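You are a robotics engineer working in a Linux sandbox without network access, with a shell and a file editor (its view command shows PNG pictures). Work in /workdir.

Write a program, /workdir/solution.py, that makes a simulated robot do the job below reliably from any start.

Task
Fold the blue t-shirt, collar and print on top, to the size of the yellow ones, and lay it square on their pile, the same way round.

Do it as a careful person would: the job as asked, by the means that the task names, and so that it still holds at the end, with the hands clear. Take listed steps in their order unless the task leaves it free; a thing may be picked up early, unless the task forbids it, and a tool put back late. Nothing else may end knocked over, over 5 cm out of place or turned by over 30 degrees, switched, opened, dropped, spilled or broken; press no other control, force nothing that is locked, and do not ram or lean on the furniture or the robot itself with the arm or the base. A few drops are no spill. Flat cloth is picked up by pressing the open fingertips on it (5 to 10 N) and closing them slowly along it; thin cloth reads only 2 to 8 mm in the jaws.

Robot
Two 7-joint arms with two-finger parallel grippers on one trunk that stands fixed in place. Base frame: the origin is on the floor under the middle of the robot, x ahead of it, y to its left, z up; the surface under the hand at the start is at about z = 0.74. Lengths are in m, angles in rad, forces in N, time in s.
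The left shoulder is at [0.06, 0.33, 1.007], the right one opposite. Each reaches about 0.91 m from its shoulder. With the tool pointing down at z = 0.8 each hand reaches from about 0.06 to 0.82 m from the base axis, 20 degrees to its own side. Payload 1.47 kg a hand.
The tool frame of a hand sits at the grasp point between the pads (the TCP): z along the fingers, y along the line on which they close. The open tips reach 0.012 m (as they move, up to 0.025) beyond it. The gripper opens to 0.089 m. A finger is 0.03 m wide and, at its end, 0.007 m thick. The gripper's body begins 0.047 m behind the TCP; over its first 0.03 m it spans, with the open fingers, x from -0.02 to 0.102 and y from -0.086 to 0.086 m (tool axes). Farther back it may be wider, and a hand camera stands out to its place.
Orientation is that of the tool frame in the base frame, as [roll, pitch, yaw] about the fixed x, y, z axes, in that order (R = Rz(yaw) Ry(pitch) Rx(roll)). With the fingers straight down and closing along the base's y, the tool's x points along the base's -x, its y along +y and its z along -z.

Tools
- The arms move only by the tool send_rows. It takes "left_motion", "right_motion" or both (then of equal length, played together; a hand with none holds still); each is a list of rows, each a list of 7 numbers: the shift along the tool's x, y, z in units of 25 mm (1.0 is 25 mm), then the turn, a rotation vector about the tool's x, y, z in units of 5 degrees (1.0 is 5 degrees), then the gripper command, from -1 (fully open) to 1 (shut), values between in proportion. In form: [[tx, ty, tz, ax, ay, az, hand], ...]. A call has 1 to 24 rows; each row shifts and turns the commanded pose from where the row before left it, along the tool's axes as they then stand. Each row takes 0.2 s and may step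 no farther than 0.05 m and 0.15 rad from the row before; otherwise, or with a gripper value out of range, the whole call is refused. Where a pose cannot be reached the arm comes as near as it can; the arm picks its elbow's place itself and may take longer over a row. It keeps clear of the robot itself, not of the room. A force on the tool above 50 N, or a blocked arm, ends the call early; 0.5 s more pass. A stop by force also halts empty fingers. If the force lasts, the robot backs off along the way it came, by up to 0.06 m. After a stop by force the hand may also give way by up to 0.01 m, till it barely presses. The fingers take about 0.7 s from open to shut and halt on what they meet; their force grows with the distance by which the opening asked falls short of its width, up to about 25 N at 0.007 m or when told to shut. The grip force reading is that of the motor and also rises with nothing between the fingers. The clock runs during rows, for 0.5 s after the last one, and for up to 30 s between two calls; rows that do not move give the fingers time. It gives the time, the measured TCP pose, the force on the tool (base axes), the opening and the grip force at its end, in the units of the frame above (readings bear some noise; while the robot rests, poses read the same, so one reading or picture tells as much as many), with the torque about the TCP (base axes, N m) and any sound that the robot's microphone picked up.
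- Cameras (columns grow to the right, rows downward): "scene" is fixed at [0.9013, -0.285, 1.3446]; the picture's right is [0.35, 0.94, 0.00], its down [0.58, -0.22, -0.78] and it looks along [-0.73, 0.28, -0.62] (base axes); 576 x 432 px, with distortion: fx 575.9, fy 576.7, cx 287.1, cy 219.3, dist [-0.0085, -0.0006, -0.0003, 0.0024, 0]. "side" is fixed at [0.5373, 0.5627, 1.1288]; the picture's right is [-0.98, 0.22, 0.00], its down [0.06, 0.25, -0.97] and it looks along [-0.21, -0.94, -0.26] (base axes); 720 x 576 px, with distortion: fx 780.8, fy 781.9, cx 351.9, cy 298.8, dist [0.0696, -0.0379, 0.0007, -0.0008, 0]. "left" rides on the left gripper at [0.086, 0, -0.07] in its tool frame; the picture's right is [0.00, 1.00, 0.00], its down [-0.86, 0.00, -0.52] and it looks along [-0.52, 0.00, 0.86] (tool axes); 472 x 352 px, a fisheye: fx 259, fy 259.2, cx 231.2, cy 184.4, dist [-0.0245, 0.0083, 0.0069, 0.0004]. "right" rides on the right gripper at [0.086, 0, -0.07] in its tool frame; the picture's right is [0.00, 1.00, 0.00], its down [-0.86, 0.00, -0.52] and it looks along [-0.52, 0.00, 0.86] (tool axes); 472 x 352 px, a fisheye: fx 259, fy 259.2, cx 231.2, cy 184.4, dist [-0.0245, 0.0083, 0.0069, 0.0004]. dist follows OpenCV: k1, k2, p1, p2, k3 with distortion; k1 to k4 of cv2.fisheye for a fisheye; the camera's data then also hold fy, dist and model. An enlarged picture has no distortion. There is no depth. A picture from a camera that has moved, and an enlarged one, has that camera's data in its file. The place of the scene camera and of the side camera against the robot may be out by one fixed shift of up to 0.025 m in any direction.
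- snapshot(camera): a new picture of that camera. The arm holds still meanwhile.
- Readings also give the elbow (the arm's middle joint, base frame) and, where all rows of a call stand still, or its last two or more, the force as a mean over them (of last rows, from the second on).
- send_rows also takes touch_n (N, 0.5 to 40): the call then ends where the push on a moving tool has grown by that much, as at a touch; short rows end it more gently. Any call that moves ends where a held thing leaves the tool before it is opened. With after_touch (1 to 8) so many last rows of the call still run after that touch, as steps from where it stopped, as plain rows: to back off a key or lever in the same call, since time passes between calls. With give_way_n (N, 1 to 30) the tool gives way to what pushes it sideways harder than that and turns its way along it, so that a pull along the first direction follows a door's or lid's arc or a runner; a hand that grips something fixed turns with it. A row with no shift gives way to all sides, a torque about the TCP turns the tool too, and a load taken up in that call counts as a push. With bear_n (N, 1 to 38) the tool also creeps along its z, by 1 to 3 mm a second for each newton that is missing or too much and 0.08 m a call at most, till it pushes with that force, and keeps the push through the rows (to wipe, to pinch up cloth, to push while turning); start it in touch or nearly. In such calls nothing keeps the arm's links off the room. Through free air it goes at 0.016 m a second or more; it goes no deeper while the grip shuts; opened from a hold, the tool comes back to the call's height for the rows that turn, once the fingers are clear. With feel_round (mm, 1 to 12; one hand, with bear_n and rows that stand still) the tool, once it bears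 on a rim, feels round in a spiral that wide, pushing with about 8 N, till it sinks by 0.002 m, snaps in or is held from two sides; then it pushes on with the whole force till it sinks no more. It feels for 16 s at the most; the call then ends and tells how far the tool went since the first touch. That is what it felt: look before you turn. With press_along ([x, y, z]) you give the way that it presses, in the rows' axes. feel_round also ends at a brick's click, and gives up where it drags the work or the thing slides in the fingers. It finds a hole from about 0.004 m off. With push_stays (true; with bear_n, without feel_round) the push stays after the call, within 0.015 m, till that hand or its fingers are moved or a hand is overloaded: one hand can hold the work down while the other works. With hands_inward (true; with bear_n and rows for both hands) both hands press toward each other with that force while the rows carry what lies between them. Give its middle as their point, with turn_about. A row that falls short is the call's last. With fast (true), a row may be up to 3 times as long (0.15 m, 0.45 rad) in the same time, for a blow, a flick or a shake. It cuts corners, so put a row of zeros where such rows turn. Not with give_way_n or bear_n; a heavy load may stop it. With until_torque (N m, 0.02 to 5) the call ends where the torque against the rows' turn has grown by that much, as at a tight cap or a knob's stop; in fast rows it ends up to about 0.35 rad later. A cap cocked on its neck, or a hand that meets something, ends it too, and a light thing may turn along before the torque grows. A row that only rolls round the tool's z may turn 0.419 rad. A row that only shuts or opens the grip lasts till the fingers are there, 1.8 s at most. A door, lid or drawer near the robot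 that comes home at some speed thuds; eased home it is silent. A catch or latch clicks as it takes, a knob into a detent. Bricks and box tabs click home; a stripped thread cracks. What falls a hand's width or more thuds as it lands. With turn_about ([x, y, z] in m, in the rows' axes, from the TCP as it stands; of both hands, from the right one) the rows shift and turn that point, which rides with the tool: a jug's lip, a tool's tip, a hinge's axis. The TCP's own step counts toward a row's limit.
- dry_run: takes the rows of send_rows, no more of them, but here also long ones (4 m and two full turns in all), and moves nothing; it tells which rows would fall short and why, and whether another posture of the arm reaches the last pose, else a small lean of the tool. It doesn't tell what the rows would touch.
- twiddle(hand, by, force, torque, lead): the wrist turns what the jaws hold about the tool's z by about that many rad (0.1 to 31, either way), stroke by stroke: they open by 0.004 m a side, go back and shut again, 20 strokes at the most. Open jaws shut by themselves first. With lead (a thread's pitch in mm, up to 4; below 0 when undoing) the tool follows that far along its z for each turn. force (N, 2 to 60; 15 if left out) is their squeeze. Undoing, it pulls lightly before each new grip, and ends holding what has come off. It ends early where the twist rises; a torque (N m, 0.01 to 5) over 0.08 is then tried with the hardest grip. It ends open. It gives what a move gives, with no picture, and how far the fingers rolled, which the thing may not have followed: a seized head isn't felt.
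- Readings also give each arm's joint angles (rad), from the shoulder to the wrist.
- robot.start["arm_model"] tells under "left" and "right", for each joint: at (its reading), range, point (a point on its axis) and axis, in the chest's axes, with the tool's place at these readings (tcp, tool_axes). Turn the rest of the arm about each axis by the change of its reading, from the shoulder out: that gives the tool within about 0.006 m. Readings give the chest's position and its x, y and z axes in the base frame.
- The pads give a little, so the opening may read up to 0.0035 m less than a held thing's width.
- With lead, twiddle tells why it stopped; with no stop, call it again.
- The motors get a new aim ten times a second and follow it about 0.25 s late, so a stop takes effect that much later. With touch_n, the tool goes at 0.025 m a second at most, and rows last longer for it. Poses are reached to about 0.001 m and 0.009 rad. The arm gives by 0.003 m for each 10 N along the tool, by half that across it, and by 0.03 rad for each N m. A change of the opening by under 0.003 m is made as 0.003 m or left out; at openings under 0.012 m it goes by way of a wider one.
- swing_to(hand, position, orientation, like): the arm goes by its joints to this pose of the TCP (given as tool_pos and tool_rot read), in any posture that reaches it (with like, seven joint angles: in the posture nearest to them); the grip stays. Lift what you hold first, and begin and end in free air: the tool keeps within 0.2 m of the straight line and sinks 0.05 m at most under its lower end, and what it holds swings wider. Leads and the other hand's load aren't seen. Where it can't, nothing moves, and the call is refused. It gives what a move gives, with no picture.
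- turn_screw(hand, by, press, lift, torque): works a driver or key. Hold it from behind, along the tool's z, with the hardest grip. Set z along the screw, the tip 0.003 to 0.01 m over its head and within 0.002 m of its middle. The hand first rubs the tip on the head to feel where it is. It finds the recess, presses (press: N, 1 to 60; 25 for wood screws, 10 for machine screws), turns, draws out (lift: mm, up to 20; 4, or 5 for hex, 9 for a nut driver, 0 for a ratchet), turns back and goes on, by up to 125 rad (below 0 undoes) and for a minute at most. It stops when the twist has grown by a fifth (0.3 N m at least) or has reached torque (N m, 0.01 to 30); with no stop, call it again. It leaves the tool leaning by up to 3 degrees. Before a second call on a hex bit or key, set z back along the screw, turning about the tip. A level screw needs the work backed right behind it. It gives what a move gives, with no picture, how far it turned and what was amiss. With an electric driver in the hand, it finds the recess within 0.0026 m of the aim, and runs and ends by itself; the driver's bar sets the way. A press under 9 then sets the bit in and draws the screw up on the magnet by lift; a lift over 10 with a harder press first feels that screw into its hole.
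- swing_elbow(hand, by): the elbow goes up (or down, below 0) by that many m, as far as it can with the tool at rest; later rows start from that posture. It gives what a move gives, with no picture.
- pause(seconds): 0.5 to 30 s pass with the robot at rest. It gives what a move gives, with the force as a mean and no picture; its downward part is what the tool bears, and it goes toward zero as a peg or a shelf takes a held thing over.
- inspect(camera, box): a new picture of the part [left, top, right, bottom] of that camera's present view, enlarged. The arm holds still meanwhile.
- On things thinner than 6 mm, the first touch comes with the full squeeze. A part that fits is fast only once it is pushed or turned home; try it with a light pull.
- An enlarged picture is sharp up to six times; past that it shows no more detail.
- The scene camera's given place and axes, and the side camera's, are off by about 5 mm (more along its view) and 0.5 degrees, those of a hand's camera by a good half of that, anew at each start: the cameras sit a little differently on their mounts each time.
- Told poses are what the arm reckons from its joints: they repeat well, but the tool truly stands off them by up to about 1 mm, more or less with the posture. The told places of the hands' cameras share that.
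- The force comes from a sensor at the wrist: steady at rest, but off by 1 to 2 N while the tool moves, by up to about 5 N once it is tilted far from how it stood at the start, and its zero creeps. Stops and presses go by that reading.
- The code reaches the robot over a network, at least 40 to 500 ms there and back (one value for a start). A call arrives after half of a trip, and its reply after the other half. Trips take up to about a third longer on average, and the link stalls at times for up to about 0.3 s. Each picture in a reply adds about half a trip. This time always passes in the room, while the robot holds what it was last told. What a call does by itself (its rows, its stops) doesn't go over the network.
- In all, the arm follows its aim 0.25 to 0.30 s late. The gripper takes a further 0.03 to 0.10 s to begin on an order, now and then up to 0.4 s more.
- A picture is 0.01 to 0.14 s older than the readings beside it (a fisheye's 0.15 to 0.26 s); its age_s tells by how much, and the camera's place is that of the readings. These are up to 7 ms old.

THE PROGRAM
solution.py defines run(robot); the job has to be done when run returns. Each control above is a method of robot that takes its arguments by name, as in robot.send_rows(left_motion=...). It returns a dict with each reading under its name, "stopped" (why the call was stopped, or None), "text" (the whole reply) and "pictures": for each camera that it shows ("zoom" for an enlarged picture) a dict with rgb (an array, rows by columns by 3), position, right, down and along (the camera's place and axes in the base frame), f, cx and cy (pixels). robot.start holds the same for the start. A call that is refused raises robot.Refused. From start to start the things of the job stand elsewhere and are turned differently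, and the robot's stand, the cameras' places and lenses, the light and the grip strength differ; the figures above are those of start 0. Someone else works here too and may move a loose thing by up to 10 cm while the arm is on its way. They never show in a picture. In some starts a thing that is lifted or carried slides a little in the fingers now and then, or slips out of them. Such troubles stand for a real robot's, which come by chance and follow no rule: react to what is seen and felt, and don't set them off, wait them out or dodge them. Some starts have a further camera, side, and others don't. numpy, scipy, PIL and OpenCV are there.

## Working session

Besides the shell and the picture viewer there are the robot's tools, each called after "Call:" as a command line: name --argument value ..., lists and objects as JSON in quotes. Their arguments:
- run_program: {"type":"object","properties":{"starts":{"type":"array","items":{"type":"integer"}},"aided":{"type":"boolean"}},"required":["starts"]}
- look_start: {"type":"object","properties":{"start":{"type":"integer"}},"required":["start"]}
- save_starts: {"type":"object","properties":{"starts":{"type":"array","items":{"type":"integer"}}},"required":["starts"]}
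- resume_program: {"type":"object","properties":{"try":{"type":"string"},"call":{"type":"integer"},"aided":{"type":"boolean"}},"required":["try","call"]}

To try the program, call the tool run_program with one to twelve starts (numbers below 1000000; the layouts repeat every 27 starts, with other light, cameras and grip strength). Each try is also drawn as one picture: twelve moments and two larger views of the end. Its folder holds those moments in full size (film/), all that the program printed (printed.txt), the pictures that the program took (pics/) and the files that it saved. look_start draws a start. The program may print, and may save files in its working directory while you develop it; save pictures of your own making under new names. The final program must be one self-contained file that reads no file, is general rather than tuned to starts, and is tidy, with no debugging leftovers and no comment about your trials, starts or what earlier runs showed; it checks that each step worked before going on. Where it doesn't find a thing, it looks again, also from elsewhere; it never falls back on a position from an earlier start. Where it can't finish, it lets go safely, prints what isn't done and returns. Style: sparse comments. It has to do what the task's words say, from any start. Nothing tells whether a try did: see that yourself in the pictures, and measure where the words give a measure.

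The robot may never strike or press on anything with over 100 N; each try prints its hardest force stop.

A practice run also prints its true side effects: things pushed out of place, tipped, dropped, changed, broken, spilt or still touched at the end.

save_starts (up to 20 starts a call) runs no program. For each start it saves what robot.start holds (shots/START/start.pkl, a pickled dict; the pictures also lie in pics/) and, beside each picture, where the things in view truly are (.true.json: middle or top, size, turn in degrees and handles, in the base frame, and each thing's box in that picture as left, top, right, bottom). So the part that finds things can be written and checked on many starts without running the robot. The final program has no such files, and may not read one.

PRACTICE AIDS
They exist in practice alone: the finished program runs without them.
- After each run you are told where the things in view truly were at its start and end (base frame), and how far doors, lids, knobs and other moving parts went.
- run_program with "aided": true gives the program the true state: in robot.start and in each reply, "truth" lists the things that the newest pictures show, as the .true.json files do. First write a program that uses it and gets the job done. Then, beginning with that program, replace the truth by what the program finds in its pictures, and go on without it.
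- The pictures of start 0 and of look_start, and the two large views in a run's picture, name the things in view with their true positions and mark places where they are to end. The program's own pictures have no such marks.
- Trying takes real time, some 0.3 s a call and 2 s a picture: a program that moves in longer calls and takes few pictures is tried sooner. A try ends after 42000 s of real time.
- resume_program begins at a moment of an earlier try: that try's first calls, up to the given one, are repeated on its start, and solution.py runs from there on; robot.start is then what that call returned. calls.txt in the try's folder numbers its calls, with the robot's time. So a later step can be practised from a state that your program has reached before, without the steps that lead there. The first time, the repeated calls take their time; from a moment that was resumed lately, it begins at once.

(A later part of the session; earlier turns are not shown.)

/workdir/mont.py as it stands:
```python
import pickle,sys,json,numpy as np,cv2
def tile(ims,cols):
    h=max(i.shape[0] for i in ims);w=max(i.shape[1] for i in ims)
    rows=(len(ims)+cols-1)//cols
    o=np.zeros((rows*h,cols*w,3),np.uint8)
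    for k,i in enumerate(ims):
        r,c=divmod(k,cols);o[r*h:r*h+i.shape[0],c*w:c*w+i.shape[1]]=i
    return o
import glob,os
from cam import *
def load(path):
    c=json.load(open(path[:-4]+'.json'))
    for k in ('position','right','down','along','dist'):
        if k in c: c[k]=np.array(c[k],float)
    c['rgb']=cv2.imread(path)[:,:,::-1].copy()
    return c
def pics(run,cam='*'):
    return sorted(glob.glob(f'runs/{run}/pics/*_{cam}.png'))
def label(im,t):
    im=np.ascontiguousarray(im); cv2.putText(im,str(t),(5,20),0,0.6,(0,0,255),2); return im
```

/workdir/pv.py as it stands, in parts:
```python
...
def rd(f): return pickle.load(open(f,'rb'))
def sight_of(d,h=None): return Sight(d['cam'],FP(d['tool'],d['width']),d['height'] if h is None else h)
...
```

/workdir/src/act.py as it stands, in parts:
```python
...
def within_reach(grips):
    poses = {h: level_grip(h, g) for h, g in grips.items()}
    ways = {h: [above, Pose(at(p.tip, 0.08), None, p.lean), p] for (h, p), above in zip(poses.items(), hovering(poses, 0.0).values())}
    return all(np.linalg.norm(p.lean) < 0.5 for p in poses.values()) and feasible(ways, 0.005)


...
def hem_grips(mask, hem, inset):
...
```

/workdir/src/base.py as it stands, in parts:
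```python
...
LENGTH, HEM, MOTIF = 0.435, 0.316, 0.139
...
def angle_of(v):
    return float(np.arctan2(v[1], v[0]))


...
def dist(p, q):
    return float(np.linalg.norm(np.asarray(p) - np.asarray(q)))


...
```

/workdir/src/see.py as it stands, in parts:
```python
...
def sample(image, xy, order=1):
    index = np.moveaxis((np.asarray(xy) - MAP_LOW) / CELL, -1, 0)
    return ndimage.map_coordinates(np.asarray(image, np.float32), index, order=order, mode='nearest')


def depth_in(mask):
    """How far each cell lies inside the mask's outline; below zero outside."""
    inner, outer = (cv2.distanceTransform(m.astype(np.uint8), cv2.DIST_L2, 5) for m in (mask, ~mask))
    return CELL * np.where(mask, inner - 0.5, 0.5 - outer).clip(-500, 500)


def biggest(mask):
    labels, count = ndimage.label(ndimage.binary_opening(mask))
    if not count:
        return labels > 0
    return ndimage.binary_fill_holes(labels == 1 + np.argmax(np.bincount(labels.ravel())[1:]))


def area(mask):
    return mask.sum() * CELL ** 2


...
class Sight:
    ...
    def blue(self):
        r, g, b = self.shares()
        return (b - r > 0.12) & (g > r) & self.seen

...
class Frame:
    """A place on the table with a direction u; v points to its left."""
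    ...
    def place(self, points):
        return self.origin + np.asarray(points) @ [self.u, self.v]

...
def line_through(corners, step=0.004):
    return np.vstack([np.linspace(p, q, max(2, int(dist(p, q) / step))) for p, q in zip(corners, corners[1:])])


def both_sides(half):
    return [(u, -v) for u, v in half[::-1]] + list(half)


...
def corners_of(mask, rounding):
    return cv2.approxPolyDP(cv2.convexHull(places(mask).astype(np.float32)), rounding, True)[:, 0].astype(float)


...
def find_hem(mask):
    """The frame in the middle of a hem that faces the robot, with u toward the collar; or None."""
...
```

View /workdir/v/a.png

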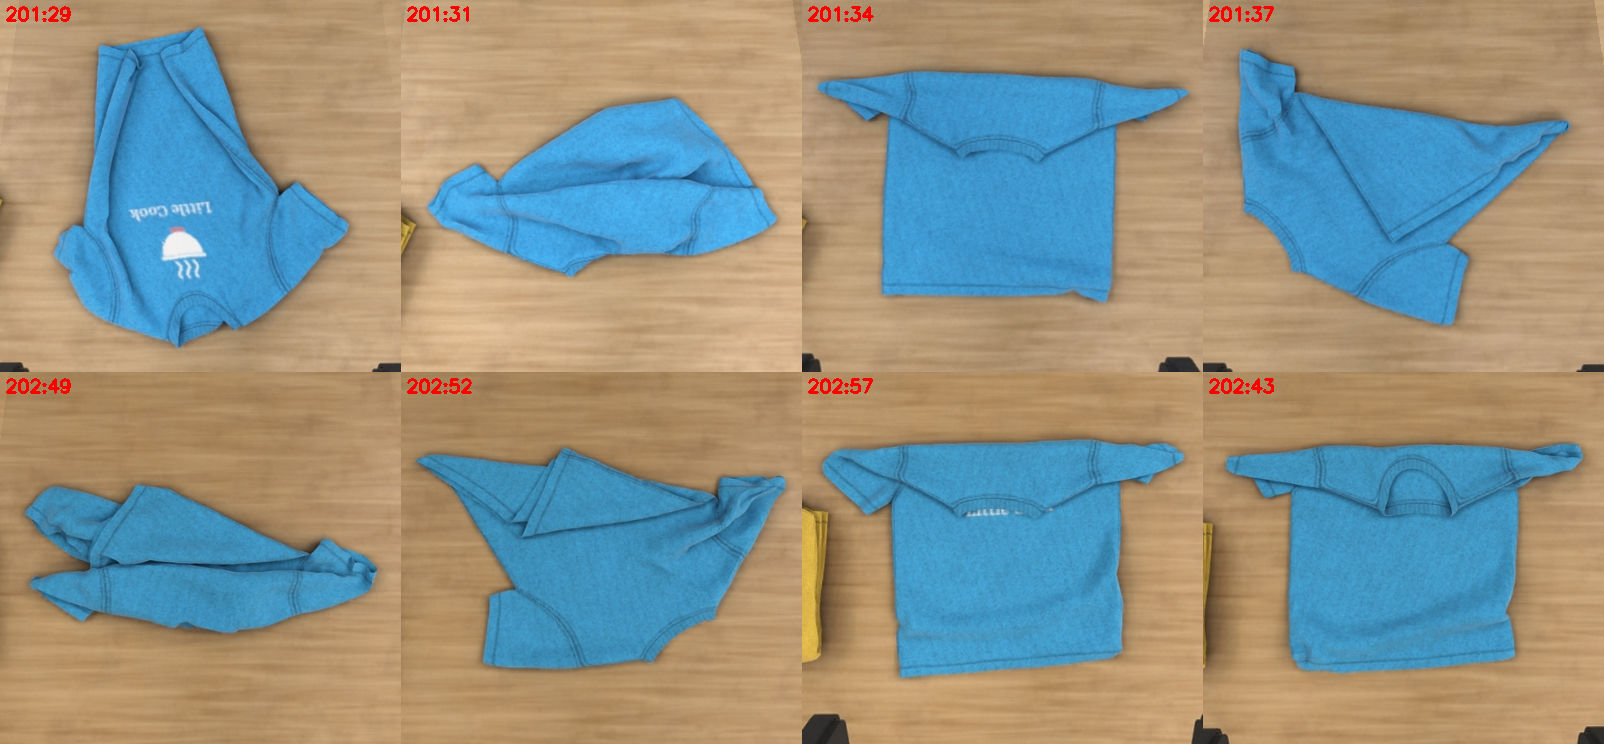

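```bash
cd /workdir && cat lib.py t15.py; cat > t20.py <<'E'
from pv import *
for a in sys.argv[2:]:
    s,k=a.split(':')
    f=glob.glob(f'runs/{sys.argv[1]}_start{s}/p{int(k):02d}_*')[0];d=rd(f);sg=sight_of(d);mask=biggest(sg.blue())
    depth,corners=depth_in(mask),corners_of(mask,0.008)
    print(a,'area',area(mask),corners.round(3).tolist())
    for p,q in permutations(corners,2):
        hem,ex=Frame((p+q)/2,angle_of(p-q)-np.pi/2),dist(p,q)-HEM
        if abs(ex)<.07 and hem.u[0]>.4:
            e=sample(depth,line_through([p,q]));fl=sample(depth,hem.place(both_sides([(0.06,HEM/2),(0.12,HEM/2)])))
            print('  ',p.round(3),q.round(3),'ex %.3f u %.2f edge %.3f %.3f'%(ex,hem.u[0],e.min(),e.max()),fl.round(3))
    h=find_hem(mask)
    print('  hem',h and h.origin, h and within_reach(hem_grips(mask,h,0.008)), h and {k:g.tip for k,g in hem_grips(mask,h,0.008).items()})
E
python3 t20.py 026 201:34 206:39 206:42 206:45 206:48; grep -E "^(PINCH|FOUND)" runs/026_start206/log.txt | cut -c1-170 | sed 's/{.name.*//' | sed -n '/blue 39/,/blue 51/p'
```

```text
import sys,pickle,glob,os,json,re
from mont import tile,label,load
exec(''.join(open(f'/workdir/src/{k}.py').read() for k in ('base','see','act','job')))
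class FP:
    def __init__(s,tool,w=FULL): s.t,s.width=tool,w
    def frame(s): return s.t
def toolof(st,h):
    return FP((np.array(st[h+'_tool_pos']),Rotation.from_euler('xyz',st[h+'_tool_rot']).as_matrix()),st[h+'_width'])
def blue_t(tr): return ([t for t in tr or [] if 'blue' in t['name']] or [None])[0]
def ix(p): return np.round((np.asarray(p)[...,:2]-MAP_LOW)/CELL)[...,::-1].astype(np.int32)
def crop(im,c,hx,hy,z=1):
    i=ix(c)[::-1];a,b=int(hx/CELL),int(hy/CELL)
    im=cv2.copyMakeBorder(im,a,a,b,b,cv2.BORDER_CONSTANT)[i[0]:i[0]+2*a,i[1]:i[1]+2*b]
    im=np.ascontiguousarray(im[::-1,::-1,::-1])
    return cv2.resize(im,None,fx=z,fy=z,interpolation=cv2.INTER_CUBIC) if z!=1 else im
# t15.py RUN...: what two_handed offers on every saved picture of the spread step
from pv import *
class J(Job):
    def __init__(s): s.where={};s.room=None
ims=[]
for run in sys.argv[1:]:
  for s in starts_of(run,'all'):
    log=open(f'runs/{run}_start{s}/log.txt').read().split('\n')
    fy=files(run,s,'measure_pile_yellow');j=J()
    j.pile_height=h=float([l for l in log if l.startswith('PILE')][0].split()[-1])
    S=sight_of(rd(fy[0]),h-0.014);o='%s %d'%(run,s)
    wood=np.zeros(MAP_SHAPE,bool)
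    for f in files(run,s,'survey_*')[:2]: wood|=sight_of(rd(f)).table()
    j.table=np.maximum.accumulate(hull_of(wood))
    j.pile=Parcel(S,hull_of(biggest(S.yellow()&j.table)));j.heaped=True
    for k,f in enumerate(files(run,s,'spread_blue')):
        d=rd(f);B=sight_of(d);m=biggest(B.blue()&j.table);p=places(m);j.where['blue']=(p.min(0)+p.max(0))/2
        op=j.two_handed(B,m,min(k,1),0)
        o+=' | '+(','.join(a.__name__[7:]+'%.2f'%max(np.linalg.norm(level_grip(h,g).lean) for h,g in b.items()) for a,b in op) or 'ONE')+' a%.3f'%area(m)+(' BACK' if lies_backward(B,m) else '')
        j.room_for_ends();j.heaped=False
    print(o,flush=True)
201:34 area 0.105096 [[0.696, 0.06], [0.404, -0.032], [0.394, -0.336], [0.684, -0.452], [0.706, -0.3], [0.714, -0.114]]
   [0.696 0.06 ] [ 0.706 -0.3  ] ex 0.044 u 1.00 edge 0.001 0.015 [-0.118 -0.058 -0.054 -0.114]
   [ 0.404 -0.032] [ 0.394 -0.336] ex -0.012 u 1.00 edge -0.013 0.001 [0.005 0.003 0.001 0.001]
   [ 0.714 -0.114] [ 0.684 -0.452] ex 0.023 u 1.00 edge -0.001 0.009 [-0.115 -0.054 -0.06  -0.119]
  hem None None None
206:39 area 0.082844 [[0.648, -0.394], [0.664, -0.356], [0.666, -0.254], [0.64, 0.032], [0.616, 0.058], [0.47, 0.082], [0.384, -0.226]]
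   [0.64  0.032] [ 0.666 -0.254] ex -0.029 u 1.00 edge -0.001 0.005 [-0.12  -0.06  -0.061 -0.121]
   [0.64  0.032] [ 0.384 -0.226] ex 0.047 u 0.71 edge 0.001 0.109 [-0.039 -0.008 -0.017 -0.056]
   [0.616 0.058] [ 0.666 -0.254] ex -0.000 u 0.99 edge -0.000 0.021 [-0.119 -0.06  -0.049 -0.102]
   [0.616 0.058] [ 0.384 -0.226] ex 0.051 u 0.77 edge 0.001 0.099 [-0.026 -0.001  0.001 -0.042]
   [0.47  0.082] [ 0.384 -0.226] ex 0.004 u 0.96 edge -0.000 0.005 [0.001 0.002 0.007 0.011]
   [ 0.384 -0.226] [ 0.648 -0.394] ex -0.003 u 0.54 edge -0.055 0.002 [-0.048 -0.017  0.02   0.037]
   [ 0.384 -0.226] [ 0.664 -0.356] ex -0.007 u 0.42 edge -0.032 0.019 [-0.052 -0.029  0.011  0.019]
  hem [ 0.427 -0.072] True {'left': array([0.47345091, 0.0747619 ]), 'right': array([ 0.39018525, -0.22068052])}
206:42 area 0.08276399999999999 [[0.648, -0.394], [0.662, -0.366], [0.666, -0.26], [0.64, 0.032], [0.614, 0.058], [0.47, 0.082], [0.382, -0.224]]
   [0.64  0.032] [ 0.666 -0.26 ] ex -0.023 u 1.00 edge -0.001 0.005 [-0.12  -0.06  -0.061 -0.121]
   [0.64  0.032] [ 0.382 -0.224] ex 0.047 u 0.70 edge 0.001 0.109 [-0.039 -0.007 -0.016 -0.055]
   [0.614 0.058] [ 0.666 -0.26 ] ex 0.006 u 0.99 edge -0.000 0.023 [-0.119 -0.06  -0.046 -0.1  ]
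   [0.614 0.058] [ 0.382 -0.224] ex 0.049 u 0.77 edge 0.001 0.097 [-0.026 -0.     0.002 -0.041]
   [0.47  0.082] [ 0.382 -0.224] ex 0.002 u 0.96 edge -0.001 0.003 [-0.001  0.002  0.007  0.011]
   [ 0.382 -0.224] [ 0.648 -0.394] ex -0.000 u 0.54 edge -0.054 0.002 [-0.047 -0.015  0.02   0.036]
   [ 0.382 -0.224] [ 0.662 -0.366] ex -0.002 u 0.45 edge -0.037 0.015 [-0.05  -0.027  0.013  0.023]
  hem [ 0.426 -0.071] True {'left': array([0.47341241, 0.07474516]), 'right': array([ 0.38908504, -0.22028072])}
206:45 area 0.08273599999999999 [[0.648, -0.394], [0.662, -0.364], [0.666, -0.258], [0.64, 0.03], [0.614, 0.058], [0.47, 0.082], [0.382, -0.224]]
   [0.64 0.03] [ 0.666 -0.258] ex -0.027 u 1.00 edge -0.001 0.005 [-0.12  -0.06  -0.06  -0.121]
   [0.64 0.03] [ 0.382 -0.224] ex 0.046 u 0.70 edge 0.001 0.109 [-0.04  -0.008 -0.017 -0.056]
   [0.614 0.058] [ 0.666 -0.258] ex 0.004 u 0.99 edge -0.000 0.023 [-0.119 -0.06  -0.048 -0.101]
   [0.614 0.058] [ 0.382 -0.224] ex 0.049 u 0.77 edge 0.001 0.097 [-0.026 -0.     0.002 -0.041]
   [0.47  0.082] [ 0.382 -0.224] ex 0.002 u 0.96 edge -0.001 0.004 [-0.001  0.002  0.007  0.011]
   [ 0.382 -0.224] [ 0.648 -0.394] ex -0.000 u 0.54 edge -0.054 0.002 [-0.047 -0.015  0.02   0.036]
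   [ 0.382 -0.224] [ 0.662 -0.364] ex -0.003 u 0.45 edge -0.036 0.015 [-0.05  -0.027  0.012  0.023]
  hem [ 0.426 -0.071] True {'left': array([0.47341241, 0.07474516]), 'right': array([ 0.3892871 , -0.22064591])}
206:48 area 0.082776 [[0.648, -0.394], [0.664, -0.352], [0.666, -0.258], [0.642, 0.026], [0.616, 0.058], [0.47, 0.082], [0.382, -0.222]]
   [0.642 0.026] [ 0.664 -0.352] ex 0.063 u 1.00 edge 0.001 0.008 [-0.119 -0.058 -0.056 -0.117]
   [0.642 0.026] [ 0.666 -0.258] ex -0.031 u 1.00 edge -0.001 0.004 [-0.12  -0.06  -0.061 -0.122]
   [0.642 0.026] [ 0.382 -0.222] ex 0.043 u 0.69 edge 0.001 0.109 [-0.041 -0.008 -0.018 -0.056]
   [0.616 0.058] [ 0.666 -0.258] ex 0.004 u 0.99 edge -0.000 0.021 [-0.119 -0.06  -0.049 -0.102]
   [0.616 0.058] [ 0.382 -0.222] ex 0.049 u 0.77 edge 0.001 0.098 [-0.025  0.001  0.001 -0.042]
   [0.47  0.082] [ 0.382 -0.222] ex 0.000 u 0.96 edge -0.001 0.003 [-0.     0.003  0.006  0.011]
   [ 0.382 -0.222] [ 0.648 -0.394] ex 0.001 u 0.54 edge -0.054 0.003 [-0.047 -0.015  0.02   0.036]
   [ 0.382 -0.222] [ 0.664 -0.352] ex -0.005 u 0.42 edge -0.028 0.022 [-0.052 -0.027  0.009  0.016]
  hem [ 0.426 -0.07 ] True {'left': array([0.47340371, 0.07474141]), 'right': array([ 0.39014206, -0.22056998])}
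FOUND blue 39 [ 0.524 -0.156] 
PINCH lay_by_hem False {'l': ([0.473, 0.075], 29, [0.0, 0.0], 0.0339), 'r': ([0.39, -0.221], -61, [0.0, 0.0], 0.0339)} gap 0.130
FOUND blue 42 [ 0.524 -0.156] 
PINCH lay_by_hem False {'l': ([0.475, 0.071], 29, [0.0, 0.0], 0.0343), 'r': ([0.393, -0.218], -61, [0.0, 0.0], 0.0339)} gap 0.123
FOUND blue 45 [ 0.524 -0.156] 
PINCH lay_by_hem False {'l': ([0.477, 0.068], 29, [0.0, 0.0], 0.0339), 'r': ([0.396, -0.217], -61, [0.0, 0.0], 0.0343)} gap 0.119
FOUND blue 48 [ 0.524 -0.156] 
PINCH lay_by_ends True {'l': ([0.483, 0.06], 291, [0.0, 0.0], 0.0032), 'r': ([0.648, -0.368], -249, [0.0, 0.0], 0.0059)} gap 0.281
FOUND blue 51 [ 0.442 -0.086] 
```

```bash
cd /workdir && sed -n '/FOUND blue 39 /,/FOUND blue 42 /p' runs/026_start206/log.txt | cut -c1-330 | sed 's/{.name.*//'; grep -h "PINCH" runs/02[3-6]_start*/log.txt | awk '{print $2,$3}' | sort | uniq -c
```

```text
FOUND blue 39 [ 0.524 -0.156] 
ROOM [ 0.66 -0.16] 0
242 lay_by_hem send_[18] t=587.2 real=3 L 0.473 0.174 0.981 w0.0336 F1 q0.3,-0.1,-2.3 | R 0.390 -0.320 0.981 w0.0336 F1 q0.7,-0.6,-1.8 
243 lay_by_hem send_[4] t=588.8 real=1 L 0.474 0.074 0.880 w0.0336 F1 q0.4,0.2,-2.1 | R 0.389 -0.222 0.880 w0.0336 F0 q0.8,-0.3,-1.6 
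246 lay_by_hem send_[3] t=590.7 real=1 L 0.473 0.075 0.808 w0.0336 F1 q0.4,0.3,-2.0 | R 0.391 -0.221 0.808 w0.0336 F1 q0.9,-0.1,-1.7 
247 lay_by_hem send_[4] t=592.0 real=2 L 0.474 0.074 0.804 w0.0336 F2 q0.4,0.3,-2.0 | R 0.391 -0.220 0.801 w0.0336 F1 q0.9,-0.1,-1.7 ["stopped in row 2 (left hand): the force on the tool changed by as much as was asked; the commanded pose now lies on the row's line, as far along as the tool got"]
248 lay_by_hem send_[7] t=594.7 real=12 L 0.475 0.074 0.801 w0.0000 F6 q0.4,0.3,-2.0 | R 0.390 -0.220 0.782 w0.0000 F1 q0.9,-0.0,-1.8 
249 lay_by_hem send_[7] t=597.0 real=6 L 0.475 0.075 0.918 w0.0339 F1 q0.4,0.1,-2.1 | R 0.390 -0.221 0.902 w0.0339 F1 q0.8,-0.4,-1.6 
PINCH lay_by_hem False {'l': ([0.473, 0.075], 29, [0.0, 0.0], 0.0339), 'r': ([0.39, -0.221], -61, [0.0, 0.0], 0.0339)} gap 0.130
250 spread send_[18] t=601.5 real=3 L 0.300 0.470 1.176 w0.0339 F1 q0.0,-0.6,-2.6 | R 0.466 -0.155 1.184 w0.0889 F1 q0.4,-0.3,0.5 
251 spread swing[0] t=602.4 real=1 L 0.300 0.470 1.176 w0.0339 F1 q0.0,-0.6,-2.6 | R 0.466 -0.155 1.184 w0.0889 F1 q0.4,-0.3,0.5 
252 spread pause[0] t=603.5 real=1 L 0.300 0.470 1.176 w0.0339 F1 q0.0,-0.6,-2.6 | R 0.466 -0.155 1.184 w0.0889 F1 q0.4,-0.3,0.5 
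FOUND blue 42 [ 0.524 -0.156] 
     28 carry_over True
      1 fold_in_half False
     32 fold_in_half True
     69 fold_sides True
      2 lay_by_ends False
    176 lay_by_ends True
      3 lay_by_hem False
     52 lay_by_hem True
      1 lay_by_one_end False
     42 lay_by_one_end True
```

```bash
cd /workdir && cat ms.py fm.py; for r in 023 025 026; do python3 ms.py $r; done; grep -h "^VAR" runs/023_start*/log.txt | sort | uniq -c; python3 fm.py 023 025 026
```

```text
# ms.py RUN [starts]: width profiles of strip, parcel and final state (final in the true pile's frame)
from pv import *
def true_pile(s):
    tr=json.load(open(f'/workdir/shots/{s%27}/pics/000_left.true.json'))['things']
    for f in glob.glob(f'/workdir/shots/{s%27}/pics/*.true.json'): tr+=json.load(open(f))['things']
    t=max([t for t in tr if 'yellow' in t['name']],key=lambda t:t['centre'][2])
    return Frame(t['centre'][:2],np.radians(t['yaw']+90))
def prof(L,us):
    o=[]
    for u in us:
        p=L[abs(L[:,0]-u)<0.006,1]
        o.append('%4d/%-4d'%(1000*p.max()+1,1000*p.min()-1) if len(p) else '   -     ')
    return ' '.join(o)
def wid(L,us):
    return ' '.join('%3d'%(1000*np.ptp(L[abs(L[:,0]-u)<0.006,1])+2) if (abs(L[:,0]-u)<0.006).any() else '  -' for u in us)
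if __name__=='__main__':
  run=sys.argv[1]
  for s in starts_of(run,sys.argv[2] if len(sys.argv)>2 else 'all'):
    out='%6d(%2d)'%(s,s%27)
    f=files(run,s,'fold_sides_blue')
    if f:
        S=sight_of(rd(f[-1]),0.008);m=biggest(S.blue());F,miss=find_collar(m,0.1);L=F.local(places(m))
        out+=' strip '+wid(L,[0.035,0.1,0.16,0.22,0.3,0.41])
    f=files(run,s,'stack_blue')
    if f:
        S=sight_of(rd(f[0]),0.016);P=Parcel(S,biggest(S.blue()));L=P.local(P.points)
        out+=' | parcel %3dx%3d f%.2f '%(*(1000*P.size),P.fill)+wid(L,[0.07,0,-0.09])
    f=files(run,s,'stack_blue')[1:]
    if f:
        S=sight_of(rd(f[-1]),0.05);P=Parcel(S,biggest(S.blue()));T=true_pile(s);L=T.local(P.points)
        out+=' | final %3dx%3d f%.2f a%3d '%(*(1000*P.size),P.fill,np.degrees(wrap(P.angle-T.angle)))+wid(P.local(P.points),[0.07,0,-0.09])
        out+=' out far%3d near%3d left%3d right%3d'%tuple(1000*np.array([L[:,0].max()-.1135,-L[:,0].min()-.1135,L[:,1].max()-.0935,-L[:,1].min()-.0935]))
    print(out)
# fm.py RUNS: final measures incl. sticking out beyond the median edge
from pv import *
def stick(P):
    L=P.local(P.points);o=[]
    for k in (0,1):
        for s in (1,-1):
            e=[(s*L[abs(L[:,1-k]-t)<0.003,k]).max() for t in np.linspace(-0.35,0.35,15)*P.size[1-k]]
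            o.append((s*L[:,k]).max()-np.median(e))
    return 1000*np.array(o)
def pct(P):
    L=P.local(P.points);q=np.percentile(L,[2,98],axis=0)
    return 1000*np.array([L[:,0].max()-q[1,0],q[0,0]-L[:,0].min(),L[:,1].max()-q[1,1],q[0,1]-L[:,1].min()])
if __name__=='__main__':
  for run in sys.argv[1:]:
    for s in starts_of(run,'all'):
        f=files(run,s,'stack_blue')
        if len(f)<2: continue
        S=sight_of(rd(f[0]),0.014);Q=Parcel(S,biggest(S.blue()))
        d=rd(f[-1]);S=sight_of(d);P=Parcel(S,biggest(S.blue()))
        if d['height']<0.03: continue
        print(run,s,'parcel %3d %3d f%.2f'%(*(1000*Q.size),Q.fill),'stick %2d %2d %2d %2d'%tuple(stick(Q)),'| final %3d %3d f%.2f'%(*(1000*P.size),P.fill),'stick %2d %2d %2d %2d'%tuple(stick(P)),'pct %2d %2d %2d %2d'%tuple(pct(P)))
   171( 9) strip 134 152 143 134 152 114 | parcel 224x178 f0.89 152 173 173 | final 224x187 f0.90 a  0 185 182 172 out far -6 near  2 left  4 right -5
   172(10) strip 142 151 152 150 142 122 | parcel 216x174 f0.89 156 172 166 | final 231x182 f0.90 a  3 174 182 168 out far  6 near  0 left  1 right -7
   173(11) strip 155 154 153 153 145 129 | parcel 224x168 f0.90 153 166 165 | final 215x182 f0.91 a  2 178 180 164 out far -7 near -4 left -3 right -3
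   174(12) strip 149 160 161 160 152 138 | parcel 220x179 f0.88 163 174 172 | final 234x188 f0.90 a -1 183 185 176 out far  0 near  5 left  3 right  0
   175(13) strip 131 149 150 157 157 148 | parcel 227x173 f0.87 146 166 165 | final 221x176 f0.89 a -3 164 170 166 out far-14 near  6 left  2 right-11
   176(14) strip 130 153 142 137 133 138 | parcel 229x185 f0.83 142 184 156 | final 221x194 f0.85 a  5 174 193 154 out far -9 near  5 left  3 right  3
   177(15)
   178(16) strip 149 159 158 158 153 131 | parcel 242x181 f0.89 160 177 176 | final 235x203 f0.88 a  3 201 192 170 out far  4 near  7 left 16 right -1
   179(17) strip 139 152 150 149 147 131 | parcel 228x175 f0.88 151 170 163 | final 225x180 f0.87 a  2 166 177 163 out far  1 near -3 left -1 right -7
   180(18) strip 152 157 150 148 140 123 | parcel 237x176 f0.87 153 168 166 | final 233x184 f0.89 a  0 182 183 164 out far  3 near  0 left -1 right -3
   183(21) strip 154 154 150 146 132 136 | parcel 215x179 f0.90 163 177 165 | final 216x188 f0.87 a  0 174 187 167 out far -2 near -9 left -6 right  5
   188(26) strip 151 160 163 165 164 154 | parcel 221x187 f0.90 165 183 182 | final 223x198 f0.90 a  3 193 197 182 out far -7 near -1 left  6 right  9
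   189( 0) strip 151 163 159 154 146 127 | parcel 186x231 f0.87 218 222 172
   190( 1) strip 146 159 151 142 135 116 | parcel 228x177 f0.87 153 173 161
   191( 2) strip 150 153 155 155 152 144 | parcel 224x203 f0.87 180 193 194 | final 244x195 f0.89 a -5 186 194 184 out far  2 near  9 left  5 right 10
   192( 3) strip 250 404 335 247 225   2
   193( 4) strip 248 385 409 225 198 164
   194( 5) strip 230 360 384 227 221 148
   195( 6) strip 161 166 163 159 149 119 | parcel 238x167 f0.93 159 165 163 | final 226x192 f0.89 a  0 189 183 169 out far -1 near  0 left  5 right -1
   196( 7) strip 150 150 148 145 134 113 | parcel 238x153 f0.91 151 148 145 | final 241x182 f0.85 a  3 180 165 148 out far  1 near 12 left  6 right-13
   197( 8) strip 156 163 160 155 145 130 | parcel 237x176 f0.92 163 171 175 | final 232x203 f0.87 a  3 201 189 175 out far  6 near -1 left  8 right  4
   198( 9) strip 228 360 294 244 204 123 | parcel 224x163 f0.90 160 160 160 | final 214x201 f0.81 a  2 200 179 157 out far-12 near  0 left  5 right  6
   200(11) strip 156 151 149 145 134 115 | parcel 229x165 f0.90 155 159 159 | final 229x190 f0.87 a -1 184 184 156 out far  0 near  0 left  1 right  0
   204(15) strip 165 168 159 151 140 125 | parcel 232x173 f0.93 172 171 163 | final 234x204 f0.85 a -1 202 194 164 out far 11 near -5 left  2 right 13
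   199(10) strip 158 156 157 155 146 137
   201(12) strip 239 384 373 247 200 153
   202(13) strip 163 173 171 168 155 140 | parcel 232x184 f0.86 178 176 163 | final 226x216 f0.87 a  0 216 204 182 out far  0 near -3 left 15 right 12
   203(14) strip 156 165 165 162 164 141 | parcel 225x192 f0.89 168 190 186 | final 221x205 f0.88 a  0 192 203 187 out far -2 near -4 left 13 right  3
   205(16) strip 252 400 394 234 204 162
   206(17) strip 158 157 155 151 139 116
   208(19) strip 142 151 152 149 143 130 | parcel 215x179 f0.86 149 177 169 | final 235x180 f0.87 a -2 179 172 155 out far 14 near -5 left-11 right  6
   209(20) strip 256 452 400 266 238 168
   210(21) strip 158 154 152 146 134 120 | parcel 218x166 f0.92 152 164 158 | final 217x187 f0.88 a -2 185 181 160 out far -3 near -7 left -6 right  6
   211(22) strip 266 404 364 254 222 159
   214(25) strip 154 159 150 155 154 136 | parcel 237x160 f0.89 146 153 158 | final 235x191 f0.85 a  0 190 178 158 out far -2 near  8 left -2 right  4
   215(26) strip 137 147 153 155 160 142 | parcel 228x181 f0.88 160 173 169 | final 220x209 f0.86 a  0 197 205 168 out far -8 near  0 left  8 right 11
      4 VAR {'hem': 0.025, 'line': 0.0165, 'uend': 0.106, 'uskew': 0.006, 'rise': 0.39, 'corner': 0.06, 'bias': 0.009, 'toe': 0.28, 'aim': -0.006, 'run': 0.022, 'side': -0.005, 's1in': 0.01, 's1w': 0.034, 'shake': 0, 'tries': 1}
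      4 VAR {'hem': 0.025, 'line': 0.0165, 'uend': 0.106, 'uskew': 0.006, 'rise': 0.39, 'corner': 0.06, 'bias': 0.009, 'toe': 0.28, 'aim': -0.006, 'run': 0.022, 'side': -0.005, 's1in': 0.01, 's1w': 0.034, 'shake': 1, 'tries': 1}
      4 VAR {'hem': 0.025, 'line': 0.0165, 'uend': 0.106, 'uskew': 0.006, 'rise': 0.39, 'corner': 0.06, 'bias': 0.009, 'toe': 0.28, 'aim': -0.006, 'run': 0.022, 'side': -0.005, 's1in': 0.026, 's1w': 0.04, 'shake': 1, 'tries': 1}
023 171 parcel 225 180 f0.88 stick  5  1  3  4 | final 221 184 f0.90 stick  5  3  2  1 pct 10  9  6  5
023 172 parcel 216 174 f0.89 stick  9  0  1  2 | final 227 180 f0.90 stick  5  1  2  0 pct 10  7  6  5
023 173 parcel 225 169 f0.90 stick  7  1  2  0 | final 214 180 f0.90 stick  8  2  1  3 pct 10  7  5  7
023 174 parcel 221 179 f0.88 stick 13  1  4  1 | final 236 186 f0.90 stick  8  2  1  2 pct 12  7  5  6
023 175 parcel 227 174 f0.87 stick  7  0  3  5 | final 215 173 f0.89 stick 10  2  3  4 pct 12  6  5  8
023 176 parcel 232 184 f0.83 stick 11  2  1  8 | final 218 192 f0.85 stick  6  2  1  9 pct  9  8  6 12
023 178 parcel 244 182 f0.88 stick  7  1  2  4 | final 231 199 f0.88 stick  6  1  3  6 pct 10  7  7  9
023 179 parcel 229 175 f0.88 stick  7  1  1  6 | final 222 177 f0.88 stick 11  1  1  6 pct 14  6  5  9
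023 180 parcel 237 177 f0.87 stick  6  0  5  6 | final 228 181 f0.89 stick  7  1  2  2 pct 12  6  7  6
023 183 parcel 215 179 f0.91 stick  5  2  1  3 | final 214 186 f0.88 stick  5  2  2  5 pct 10  7  6  9
023 188 parcel 223 187 f0.90 stick  4  1  1  2 | final 220 194 f0.89 stick  7  1  1  1 pct 11  7  6  7
025 191 parcel 225 203 f0.88 stick  1  2  5  4 | final 239 190 f0.89 stick 12  1  2  0 pct 15  7  7  4
025 195 parcel 238 167 f0.94 stick  4  0  2  2 | final 226 192 f0.89 stick  4  0  3  6 pct  9  6  8  9
025 196 parcel 239 154 f0.91 stick  2  0  3  3 | final 237 179 f0.85 stick  2  2  9  8 pct  9  7 10 10
025 197 parcel 237 176 f0.92 stick  4  1  2  2 | final 230 200 f0.86 stick  5  2  6  7 pct 10  7 10 10
025 198 parcel 224 163 f0.90 stick  6  5  3  1 | final 213 200 f0.80 stick  7  4 12 10 pct 10  9 13 11
025 200 parcel 229 167 f0.90 stick  8  1  6  1 | final 227 188 f0.87 stick 10  0  4  4 pct 14  6  8  8
025 204 parcel 234 173 f0.92 stick  2  1  1  0 | final 233 203 f0.84 stick  9  2  5  7 pct 13  7  9 10
026 202 parcel 232 184 f0.86 stick 12  1  5  3 | final 223 215 f0.87 stick  4  0 12  4 pct 10  6 12  8
026 203 parcel 228 194 f0.88 stick  6  1  3  1 | final 221 204 f0.88 stick  8  2  5  1 pct 13  7 10  5
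026 208 parcel 215 181 f0.86 stick 14  2  2  3 | final 234 178 f0.87 stick  2  4  2  7 pct  9  9  5 10
026 210 parcel 219 165 f0.92 stick  4  2  2  0 | final 215 186 f0.88 stick  4  1  2  4 pct  9  7  7  8
026 214 parcel 237 160 f0.89 stick 10  1  2  5 | final 235 191 f0.85 stick  9  1  6  6 pct 13  7  8 10
026 215 parcel 230 182 f0.87 stick 10  1  8  1 | final 213 203 f0.87 stick  5  1  4  2 pct  9  8  8  8
```

```bash
cd /workdir && ls old | tr '\n' ' '; ex(){ sed -n '/def pinch/,/def put_down/p;/def lay_by_hem/,/def two_handed\|def spread/p;/def fold_sides/,/def stack/p' $1; }; diff <(ex old/sol_023.py) <(ex old/sol_026.py)
```

```text
act.py base.py dev.py e1.py e2.py e3.py e4.py e5.py e6.py k1.py r010 r012 see.py sol_015.py sol_017.py sol_019.py sol_020.py sol_022.py sol_024.py sol_026.py src_019 src_021 src_023 src_025 0a1,257
>     def pinch(self, grips, sight, mask, least=0.0012):
>         """Presses the open fingertips on the cloth and closes them; lets go again unless every hand has cloth."""
>         arms, poses = self.arms, {h: level_grip(h, g) for h, g in grips.items()}
>         floor, low = (max(self.floor_at(g.tip, margin) for g in grips.values()) for margin in (0.03, -0.01))
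> 
>         def over(*heights):
>             return {h: [Pose(at(p.tip, z + lowest(p)), None, p.lean) for z in heights] for h, p in poses.items()}
> 
>         travel(arms, hovering(poses, floor))
>         arms.move(over(floor + 0.08, floor + 0.08))
>         if any(has_moved(mask, self.picture(h, sight.height), p.tip[:2]) for h, p in poses.items()):
>             return False
>         arms.move(over(floor + 0.016, floor + 0.007))
>         if low < floor:
>             arms.move(over(low + 0.007), step=0.01, touch_n=6)
>         width = max(p.width for p in poses.values())
>         stopped = arms.jaws(grips, [width] * 4 + ([(width + 0.015) / 2, 0.015, 0.0] if V['fine'] else [width / 2, 0.0]), bear_n=7)
>         if not stopped and all(least < arms.opening(h) < 0.016 for h in grips):
>             return True
>         release(arms, grips, width)
>         return False
> 
>     def put_down(self, held):
>     def lay_by_hem(self, grips, sight, mask):
>         """Hangs the shirt by its hem, lays it face down and turns the corners in; tells whether it got hold of them."""
>         arms = self.arms
> 
>         def yaws(room, degrees):
>             return {h: room.angle + SIDE[h] * np.radians(degrees) for h in HANDS}
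> 
>         def laying(room, span=0.3):
>             legs = [level_pair(room, [(u, z, span)], yaws(room, yaw)) for u, z, yaw in ((-0.445, 0.46, 90), (-0.05, 0.04, 120), (0, 0.015, 135))]
>             return {h: [leg[h][0] for leg in legs] for h in HANDS}
> 
>         outline = [(u - 0.39, v - 0.015) for u, v in both_sides(COLLAR[2:3] + FLANK)]
>         holds = [(h, (0, 0.16 * SIDE[h]), 0.03) for h in HANDS] + [(h, (0, 0.03 * SIDE[h]), 0.07) for h in HANDS]
>         room = self.room_for(outline, holds, laying)
>         if not self.pinch(grips, sight, mask):
>             return False
>         onward = unit(places(mask).mean(0) - np.mean([g.tip for g in grips.values()], 0))
>         ways = level_pair(room, [(-0.22, 0.36, 0.28), (-0.22, 0.48, 0.28)], yaws(room, 90))
>         arms.move({h: [Pose(at(g.tip + 0.04 * onward, 0.12))] + ways[h] for h, g in grips.items()})
>         span = stretch(arms, HEM + 0.05, 2.5)
>         ways = laying(room, span)
>         arms.move({h: way[:1] for h, way in ways.items()}, step=0.025)
>         arms.move({h: way[1:] for h, way in ways.items()}, step=0.04)
>         self.where['blue'] = room.place([-0.18, 0])
>         if abs(span - HEM) > 0.035:
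>             release(arms, HANDS)
>             raise Trouble('the hem was not caught by its corners')
>         for h in ('right', 'left'):
>             s = SIDE[h]
>             start, end = arms.pose(h).tip[:2], room.place([0, s * V['hem']])
>             way = [Pose(at(xy, z + 0.006), yaws(room, 150 + 15 * k)[h]) for k, (xy, z) in enumerate(arc(start, end, 0.045, 0.008))]
>             turned = feasible({h: way})
>             if turned:
>                 arms.move({h: way}, step=0.03)
>             release(arms, [h], 0.035, 0.012 * unit(room.u + (-s if turned else s) * room.v))
>             if h == 'right':
>                 arms.move({h: [Pose(at(room.place([-0.25, -0.45]), 0.35))]})
>         return True
> 
>     def two_handed(self, sight, mask, lays, misses):
>     def fold_sides(self):
>         """Turns over whatever lies beyond the two fold lines, until a strip is left."""
>         line, misses = self.pile.size[1] / 2 - V['line'], 0  # the folds ease outward afterwards
>         for _ in range(10):
>             sight, mask = self.find_shirt()
>             shirt, miss = find_collar(mask, self.room.angle)
>             local = shirt.local(places(mask))
>             if area(sight.print_on(mask)) > 0.0004 or miss > 0.004 or abs(local[:, 0].max() - LENGTH) > 0.035:
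>                 raise Trouble('the shirt does not lie flat on its face')
>             flap = next_flap(local, line)
>             if flap is None:
>                 return shirt, sight, mask
>             (u, v), s = flap, np.sign(flap[1])
>             drawn_out = np.interp(abs(v), [0.16, 0.185, 0.205, 0.235], [0.15, 0.18, 0.209, 0.219])
>             start = shirt.place([u, v - s * (0.009 + 0.005 * misses)])
>             end = shirt.place([np.clip(V['uend'] + s * V['uskew'], u - 0.05, u) if u < 0.25 else u, s * (2 * line - drawn_out)])
>             hand = nearer_hand(start, end)
>             if not self.pinch({hand: Pose(start, yaw_for(hand, start, shirt.v, shirt.u), None, 0.032)}, sight, mask):
>                 misses += 1
>                 continue
>             misses = 0
>             self.arms.move({hand: [Pose(at(xy, z)) for xy, z in arc(start, end, V['rise'] * dist(start, end), 0.014)]}, step=0.03)
>             release(self.arms, [hand], 0.032, -s * shirt.v * 0.02)
>         raise Trouble('the sides would not stay folded')
> 
>     def fold_in_half(self):
>         """Carries the shoulders over to the hem, so that the chest comes on top."""
>         for attempt in range(4):
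>             shirt, sight, mask = self.fold_sides()
>             local = shirt.local(places(mask))
>             low, high = np.percentile(local[local[:, 0] < 0.06, 1], [0.5, 99.5])
>             grips = {}
>             for h in HANDS:
>                 v = (low + high) / 2 + SIDE[h] * np.clip((high - low) / 2 - 0.018, 0.056, 0.066)
>                 tip = shirt.place([near_edge(local, v) + 0.015 + 0.005 * attempt, v])
>                 grips[h] = Pose(tip, shirt.angle + SIDE[h] * np.radians(250), -0.24 * SIDE[h] * shirt.v, 0.045)
>             if self.pinch(grips, sight, mask, 0.0012 + 0.001 * (attempt < 2)):
>                 break
>         else:
>             raise Trouble('the shoulders could not be pinched')
>         start = Frame(np.mean([g.tip for g in grips.values()], 0), shirt.angle)
>         run = 2 * (self.pile.size[0] - shirt.local(start.origin)[0]) - V['run']
>         back = 0.0
>         while back < 0.16 and max(arm_length(h, g.tip + (run - back) * shirt.u) for h, g in grips.items()) > 0.835:
>             back += 0.01
>         stations = [(start.place([-back, 0]), 0.03)] * (back > 0) + arc(start.place([-back, 0]), start.place([run - back, V['aim']]), 0.4 * run, 0.024, 8)
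>         self.arms.move(carried(grips, start, [(xy, z, shirt.angle, 0.0) for xy, z in stations]), step=0.035)
>         release(self.arms, HANDS, 0.045, 0.02 * shirt.u)
>         self.where['blue'] = shirt.place([0.33 - back, 0])
> 
>     def onto_pile(self, parcel, grips):
>         """Ways that hang the parcel over the far edge of the pile and lay it down from there."""
>         start = Frame(np.mean([g.tip for g in grips.values()], 0), parcel.angle)
>         u, v = parcel.local(start.origin)
>         hang, angle = parcel.collar_end() - u, parcel.angle + wrap(self.pile.angle - parcel.angle)
>         middle = (parcel.collar_end() - parcel.size[0] / 2) / 2 - V['bias']
>         floor, top, toe = self.floor_at(parcel.origin, 0.0), self.pile_height, V['toe']
>         lift = [(start.place([k, 0]), z, start.angle, toe * t) for k, z, t in
>                 ((0, floor + 0.04, 0), (0.05, floor + 0.15, 0.8), (0.12, top + hang + 0.04, 1))]
>         lay = [(self.pile.place([u - middle + k, v + V['side']]), top + z, angle, toe * t) for k, z, t in
>                ((hang + 0.015, hang + 0.035, 1), (hang + 0.012, hang, 1), (hang - 0.03, hang - 0.02, 1), (0.03, 0.04, 0.3), (0, 0.011, 0))]
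>         return drawn_in(carried(grips, start, lift + lay), 0.025)
> 
>     def carry_over(self, parcel, sight, mask, misses):
>         """Hangs the folded shirt by its fold and lays it on the pile, collar first; tells whether it got hold of it."""
>         arms, hand = self.arms, nearer_hand(self.pile.origin)
>         local = parcel.local(parcel.points)
>         low, high = np.percentile(local[local[:, 0] < -0.06, 1], [0.5, 99.5])
> 
>         def edge(side, inset):
>             v = (low + high) / 2 + side * max((high - low) / 2 - V['corner'], 0.056)
>             return parcel.place([near_edge(local, v) + inset + 0.004 * misses, v])
> 
>         def follow_way(legs, step):
>             arms.move({h: way[legs] for h, way in self.onto_pile(parcel, grips).items()}, step=step)
> 
>         grips = {h: Pose(edge(SIDE[h], 0.008), parcel.angle + SIDE[h] * np.radians(255), -0.24 * SIDE[h] * parcel.v, 0.05) for h in HANDS}
>         if not feasible(self.onto_pile(parcel, grips)):
>             grips = {hand: Pose(edge(0, 0.012), yaw_for(hand, parcel.origin, parcel.u, SIDE[hand] * parcel.v), (0, 0), 0.05)}
>         if not self.pinch(grips, sight, mask, 0.0012 + 0.0033 * (misses < 2)):
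>             return False
>         follow_way(slice(4), 0.03)
>         for _ in range(3):
>             check_hold(arms, grips)
>             if not self.pile_moved(self.picture(hand, self.pile_height)):
>                 break
>             follow_way(slice(3, 4), 0.03)
>         follow_way(slice(4, None), 0.025)
>         release(arms, grips, 0.05, -0.006 * self.pile.u)
>         self.where['blue'] = self.where['yellow'] = self.pile.origin
>         return True
> 
>     def stack(self):
>     def fold_sides(self):
>         r = PlainJob.fold_sides(self)
>         if V.get('fault') == 'strip':
>             V['fault'] = None
>             raise Trouble('forced')
>         return r
>     def measure_pile(self, *a):
>         PlainJob.measure_pile(self, *a)
>         say('PILE', self.pile.origin.round(3), '%.1f' % np.degrees(self.pile.angle), self.pile.size.round(3), 'height %.4f' % self.pile_height)
>     def room_for(self, *a):
>         r = PlainJob.room_for(self, *a)
>         say('ROOM', r.origin.round(3), '%.0f' % np.degrees(r.angle))
>         return r
>     def pinch(self, grips, *a, **k):
>     def pinch(self, grips, *a, **k):
>         ok = PlainJob.pinch(self, grips, *a, **k)
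>         ok = PlainJob.pinch(self, grips, *a, **k)
>         say('PINCH', step_name(), ok, {h[0]: (g.tip.round(3).tolist(), round(float(np.degrees(g.yaw))), level_grip(h, g).lean.round(2).tolist(), self.arms.opening(h)) for h, g in grips.items()}, 'gap %.3f' % gap_between(self.arms.poses()))
>         say('PINCH', step_name(), ok, {h[0]: (g.tip.round(3).tolist(), round(float(np.degrees(g.yaw))), level_grip(h, g).lean.round(2).tolist(), self.arms.opening(h)) for h, g in grips.items()}, 'gap %.3f' % gap_between(self.arms.poses()))
>         return ok
>         return ok
>     def pile_moved(self, sight):
>     def pile_moved(self, sight):
>         r = PlainJob.pile_moved(self, sight)
>         r = PlainJob.pile_moved(self, sight)
>         if r: say('PILE MOVED', self.pile.origin.round(3), '%.1f' % np.degrees(self.pile.angle))
>         if r: say('PILE MOVED', self.pile.origin.round(3), '%.1f' % np.degrees(self.pile.angle))
>         return r
>         return r
>     attempt = -1
>     attempt = -1
>     def do(self):
>     def do(self):
>         self.attempt += 1
>         self.attempt += 1
>         say('ATTEMPT', self.attempt)
>         say('ATTEMPT', self.attempt)
>         if self.attempt >= V.get('tries', 4) or self.arms.clock() > V.get('until', 800): raise RuntimeError('enough')
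>         if self.attempt >= V.get('tries', 4) or self.arms.clock() > V.get('until', 800): raise RuntimeError('enough')
>         try:
>         try:
>             PlainJob.do(self)
>             PlainJob.do(self)
>         except Exception:
>         except Exception:
>             say(traceback.format_exc())
>             say(traceback.format_exc())
>             raise
>             raise
> class DevArms(Arms):
> class DevArms(Arms):
>     def move(self, ways, *a, **k):
>     def move(self, ways, *a, **k):
>         fault, caller = V.get('fault'), sys._getframe(1).f_code.co_name
>         fault, caller = V.get('fault'), sys._getframe(1).f_code.co_name
>         if isinstance(fault, tuple) and caller == fault[0] and any(map(self.holds, ways)):
>         if isinstance(fault, tuple) and caller == fault[0] and any(map(self.holds, ways)):
>             V['seen'] = V.get('seen', 0) + 1
>             V['seen'] = V.get('seen', 0) + 1
>             if V['seen'] == fault[1]:
>             if V['seen'] == fault[1]:
>                 V['fault'] = None
>                 V['fault'] = None
>                 part = {h: w[:fault[2]] for h, w in ways.items()}
>                 part = {h: w[:fault[2]] for h, w in ways.items()}
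>                 PlainArms.move(self, part, *a, **k)
>                 PlainArms.move(self, part, *a, **k)
>                 self.jaws(fault[3], [0.04] * 4)
>                 self.jaws(fault[3], [0.04] * 4)
>                 self.jaws(fault[3], [0.0] * 2)
>                 self.jaws(fault[3], [0.0] * 2)
>                 raise Trouble('forced slip')
>                 raise Trouble('forced slip')
>         return PlainArms.move(self, ways, *a, **k)
>         return PlainArms.move(self, ways, *a, **k)
> PILES = [(.468,.174,-16),(.61,.265,10),(.508,.323,-14),(.552,.112,2),(.558,.152,2),(.476,.31,2),(.428,.229,-24),(.61,.046,-16),(.496,.293,18),(.639,.275,-17),(.558,.194,-19),(.371,.033,1),(.453,.194,-21),(.509,.165,2),(.494,.244,16),(.423,-.033,11),(.568,.178,10),(.518,.192,21),(.527,.181,-14),(.36,.548,9),(.632,.395,-10),(.56,.383,-11),(.548,.327,4),(.496,.275,26),(.467,.254,2),(.625,.233,-23),(.644,.185,-28)]
> PILES = [(.468,.174,-16),(.61,.265,10),(.508,.323,-14),(.552,.112,2),(.558,.152,2),(.476,.31,2),(.428,.229,-24),(.61,.046,-16),(.496,.293,18),(.639,.275,-17),(.558,.194,-19),(.371,.033,1),(.453,.194,-21),(.509,.165,2),(.494,.244,16),(.423,-.033,11),(.568,.178,10),(.518,.192,21),(.527,.181,-14),(.36,.548,9),(.632,.395,-10),(.56,.383,-11),(.548,.327,4),(.496,.275,26),(.467,.254,2),(.625,.233,-23),(.644,.185,-28)]
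> def run(robot):
> def run(robot):
>     global Job, Arms
>     global Job, Arms
>     V.update(VAR.get(tuple(round(float(x), 4) for x in robot.start['pictures']['scene']['position']), {}))
>     V.update(VAR.get(tuple(round(float(x), 4) for x in robot.start['pictures']['scene']['position']), {}))
>     say('VAR', V)
>     say('VAR', V)
>     Job, Arms = DevJob, DevArms
>     Job, Arms = DevJob, DevArms
>     try:
>     try:
>         plain_run(Logged(robot))
>         plain_run(Logged(robot))
>     except Exception:
>     except Exception:
>         say(traceback.format_exc()); print(traceback.format_exc()[-60:])
>         say(traceback.format_exc()); print(traceback.format_exc()[-60:])
>     for cam in ('scene', 'side'):
>     for cam in ('scene', 'side'):
>         if cam in robot.start['pictures']:
>         if cam in robot.start['pictures']:
>             robot.snapshot(camera=cam)
>             robot.snapshot(camera=cam)sed: can't read old/sol_023.py: No such file or directory
```

```bash
cd /workdir && ex(){ sed -n '/def fold_sides/,/def stack/p' $1; }; diff <(ex old/src_023/job.py) <(ex src/job.py) | cut -c1-200 | head -40
```

```text
5c5
<             sight, mask = self.find('blue')
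---
>             sight, mask = self.find_shirt()
14c14
<             drawn_out = np.interp(abs(v), [0.16, 0.195], [0.15, 0.22])
---
>             drawn_out = np.interp(abs(v), [0.16, 0.185, 0.205, 0.235], [0.15, 0.18, 0.209, 0.219])
93c93
<     def stack(self, choosy):
---
>     def stack(self):
```

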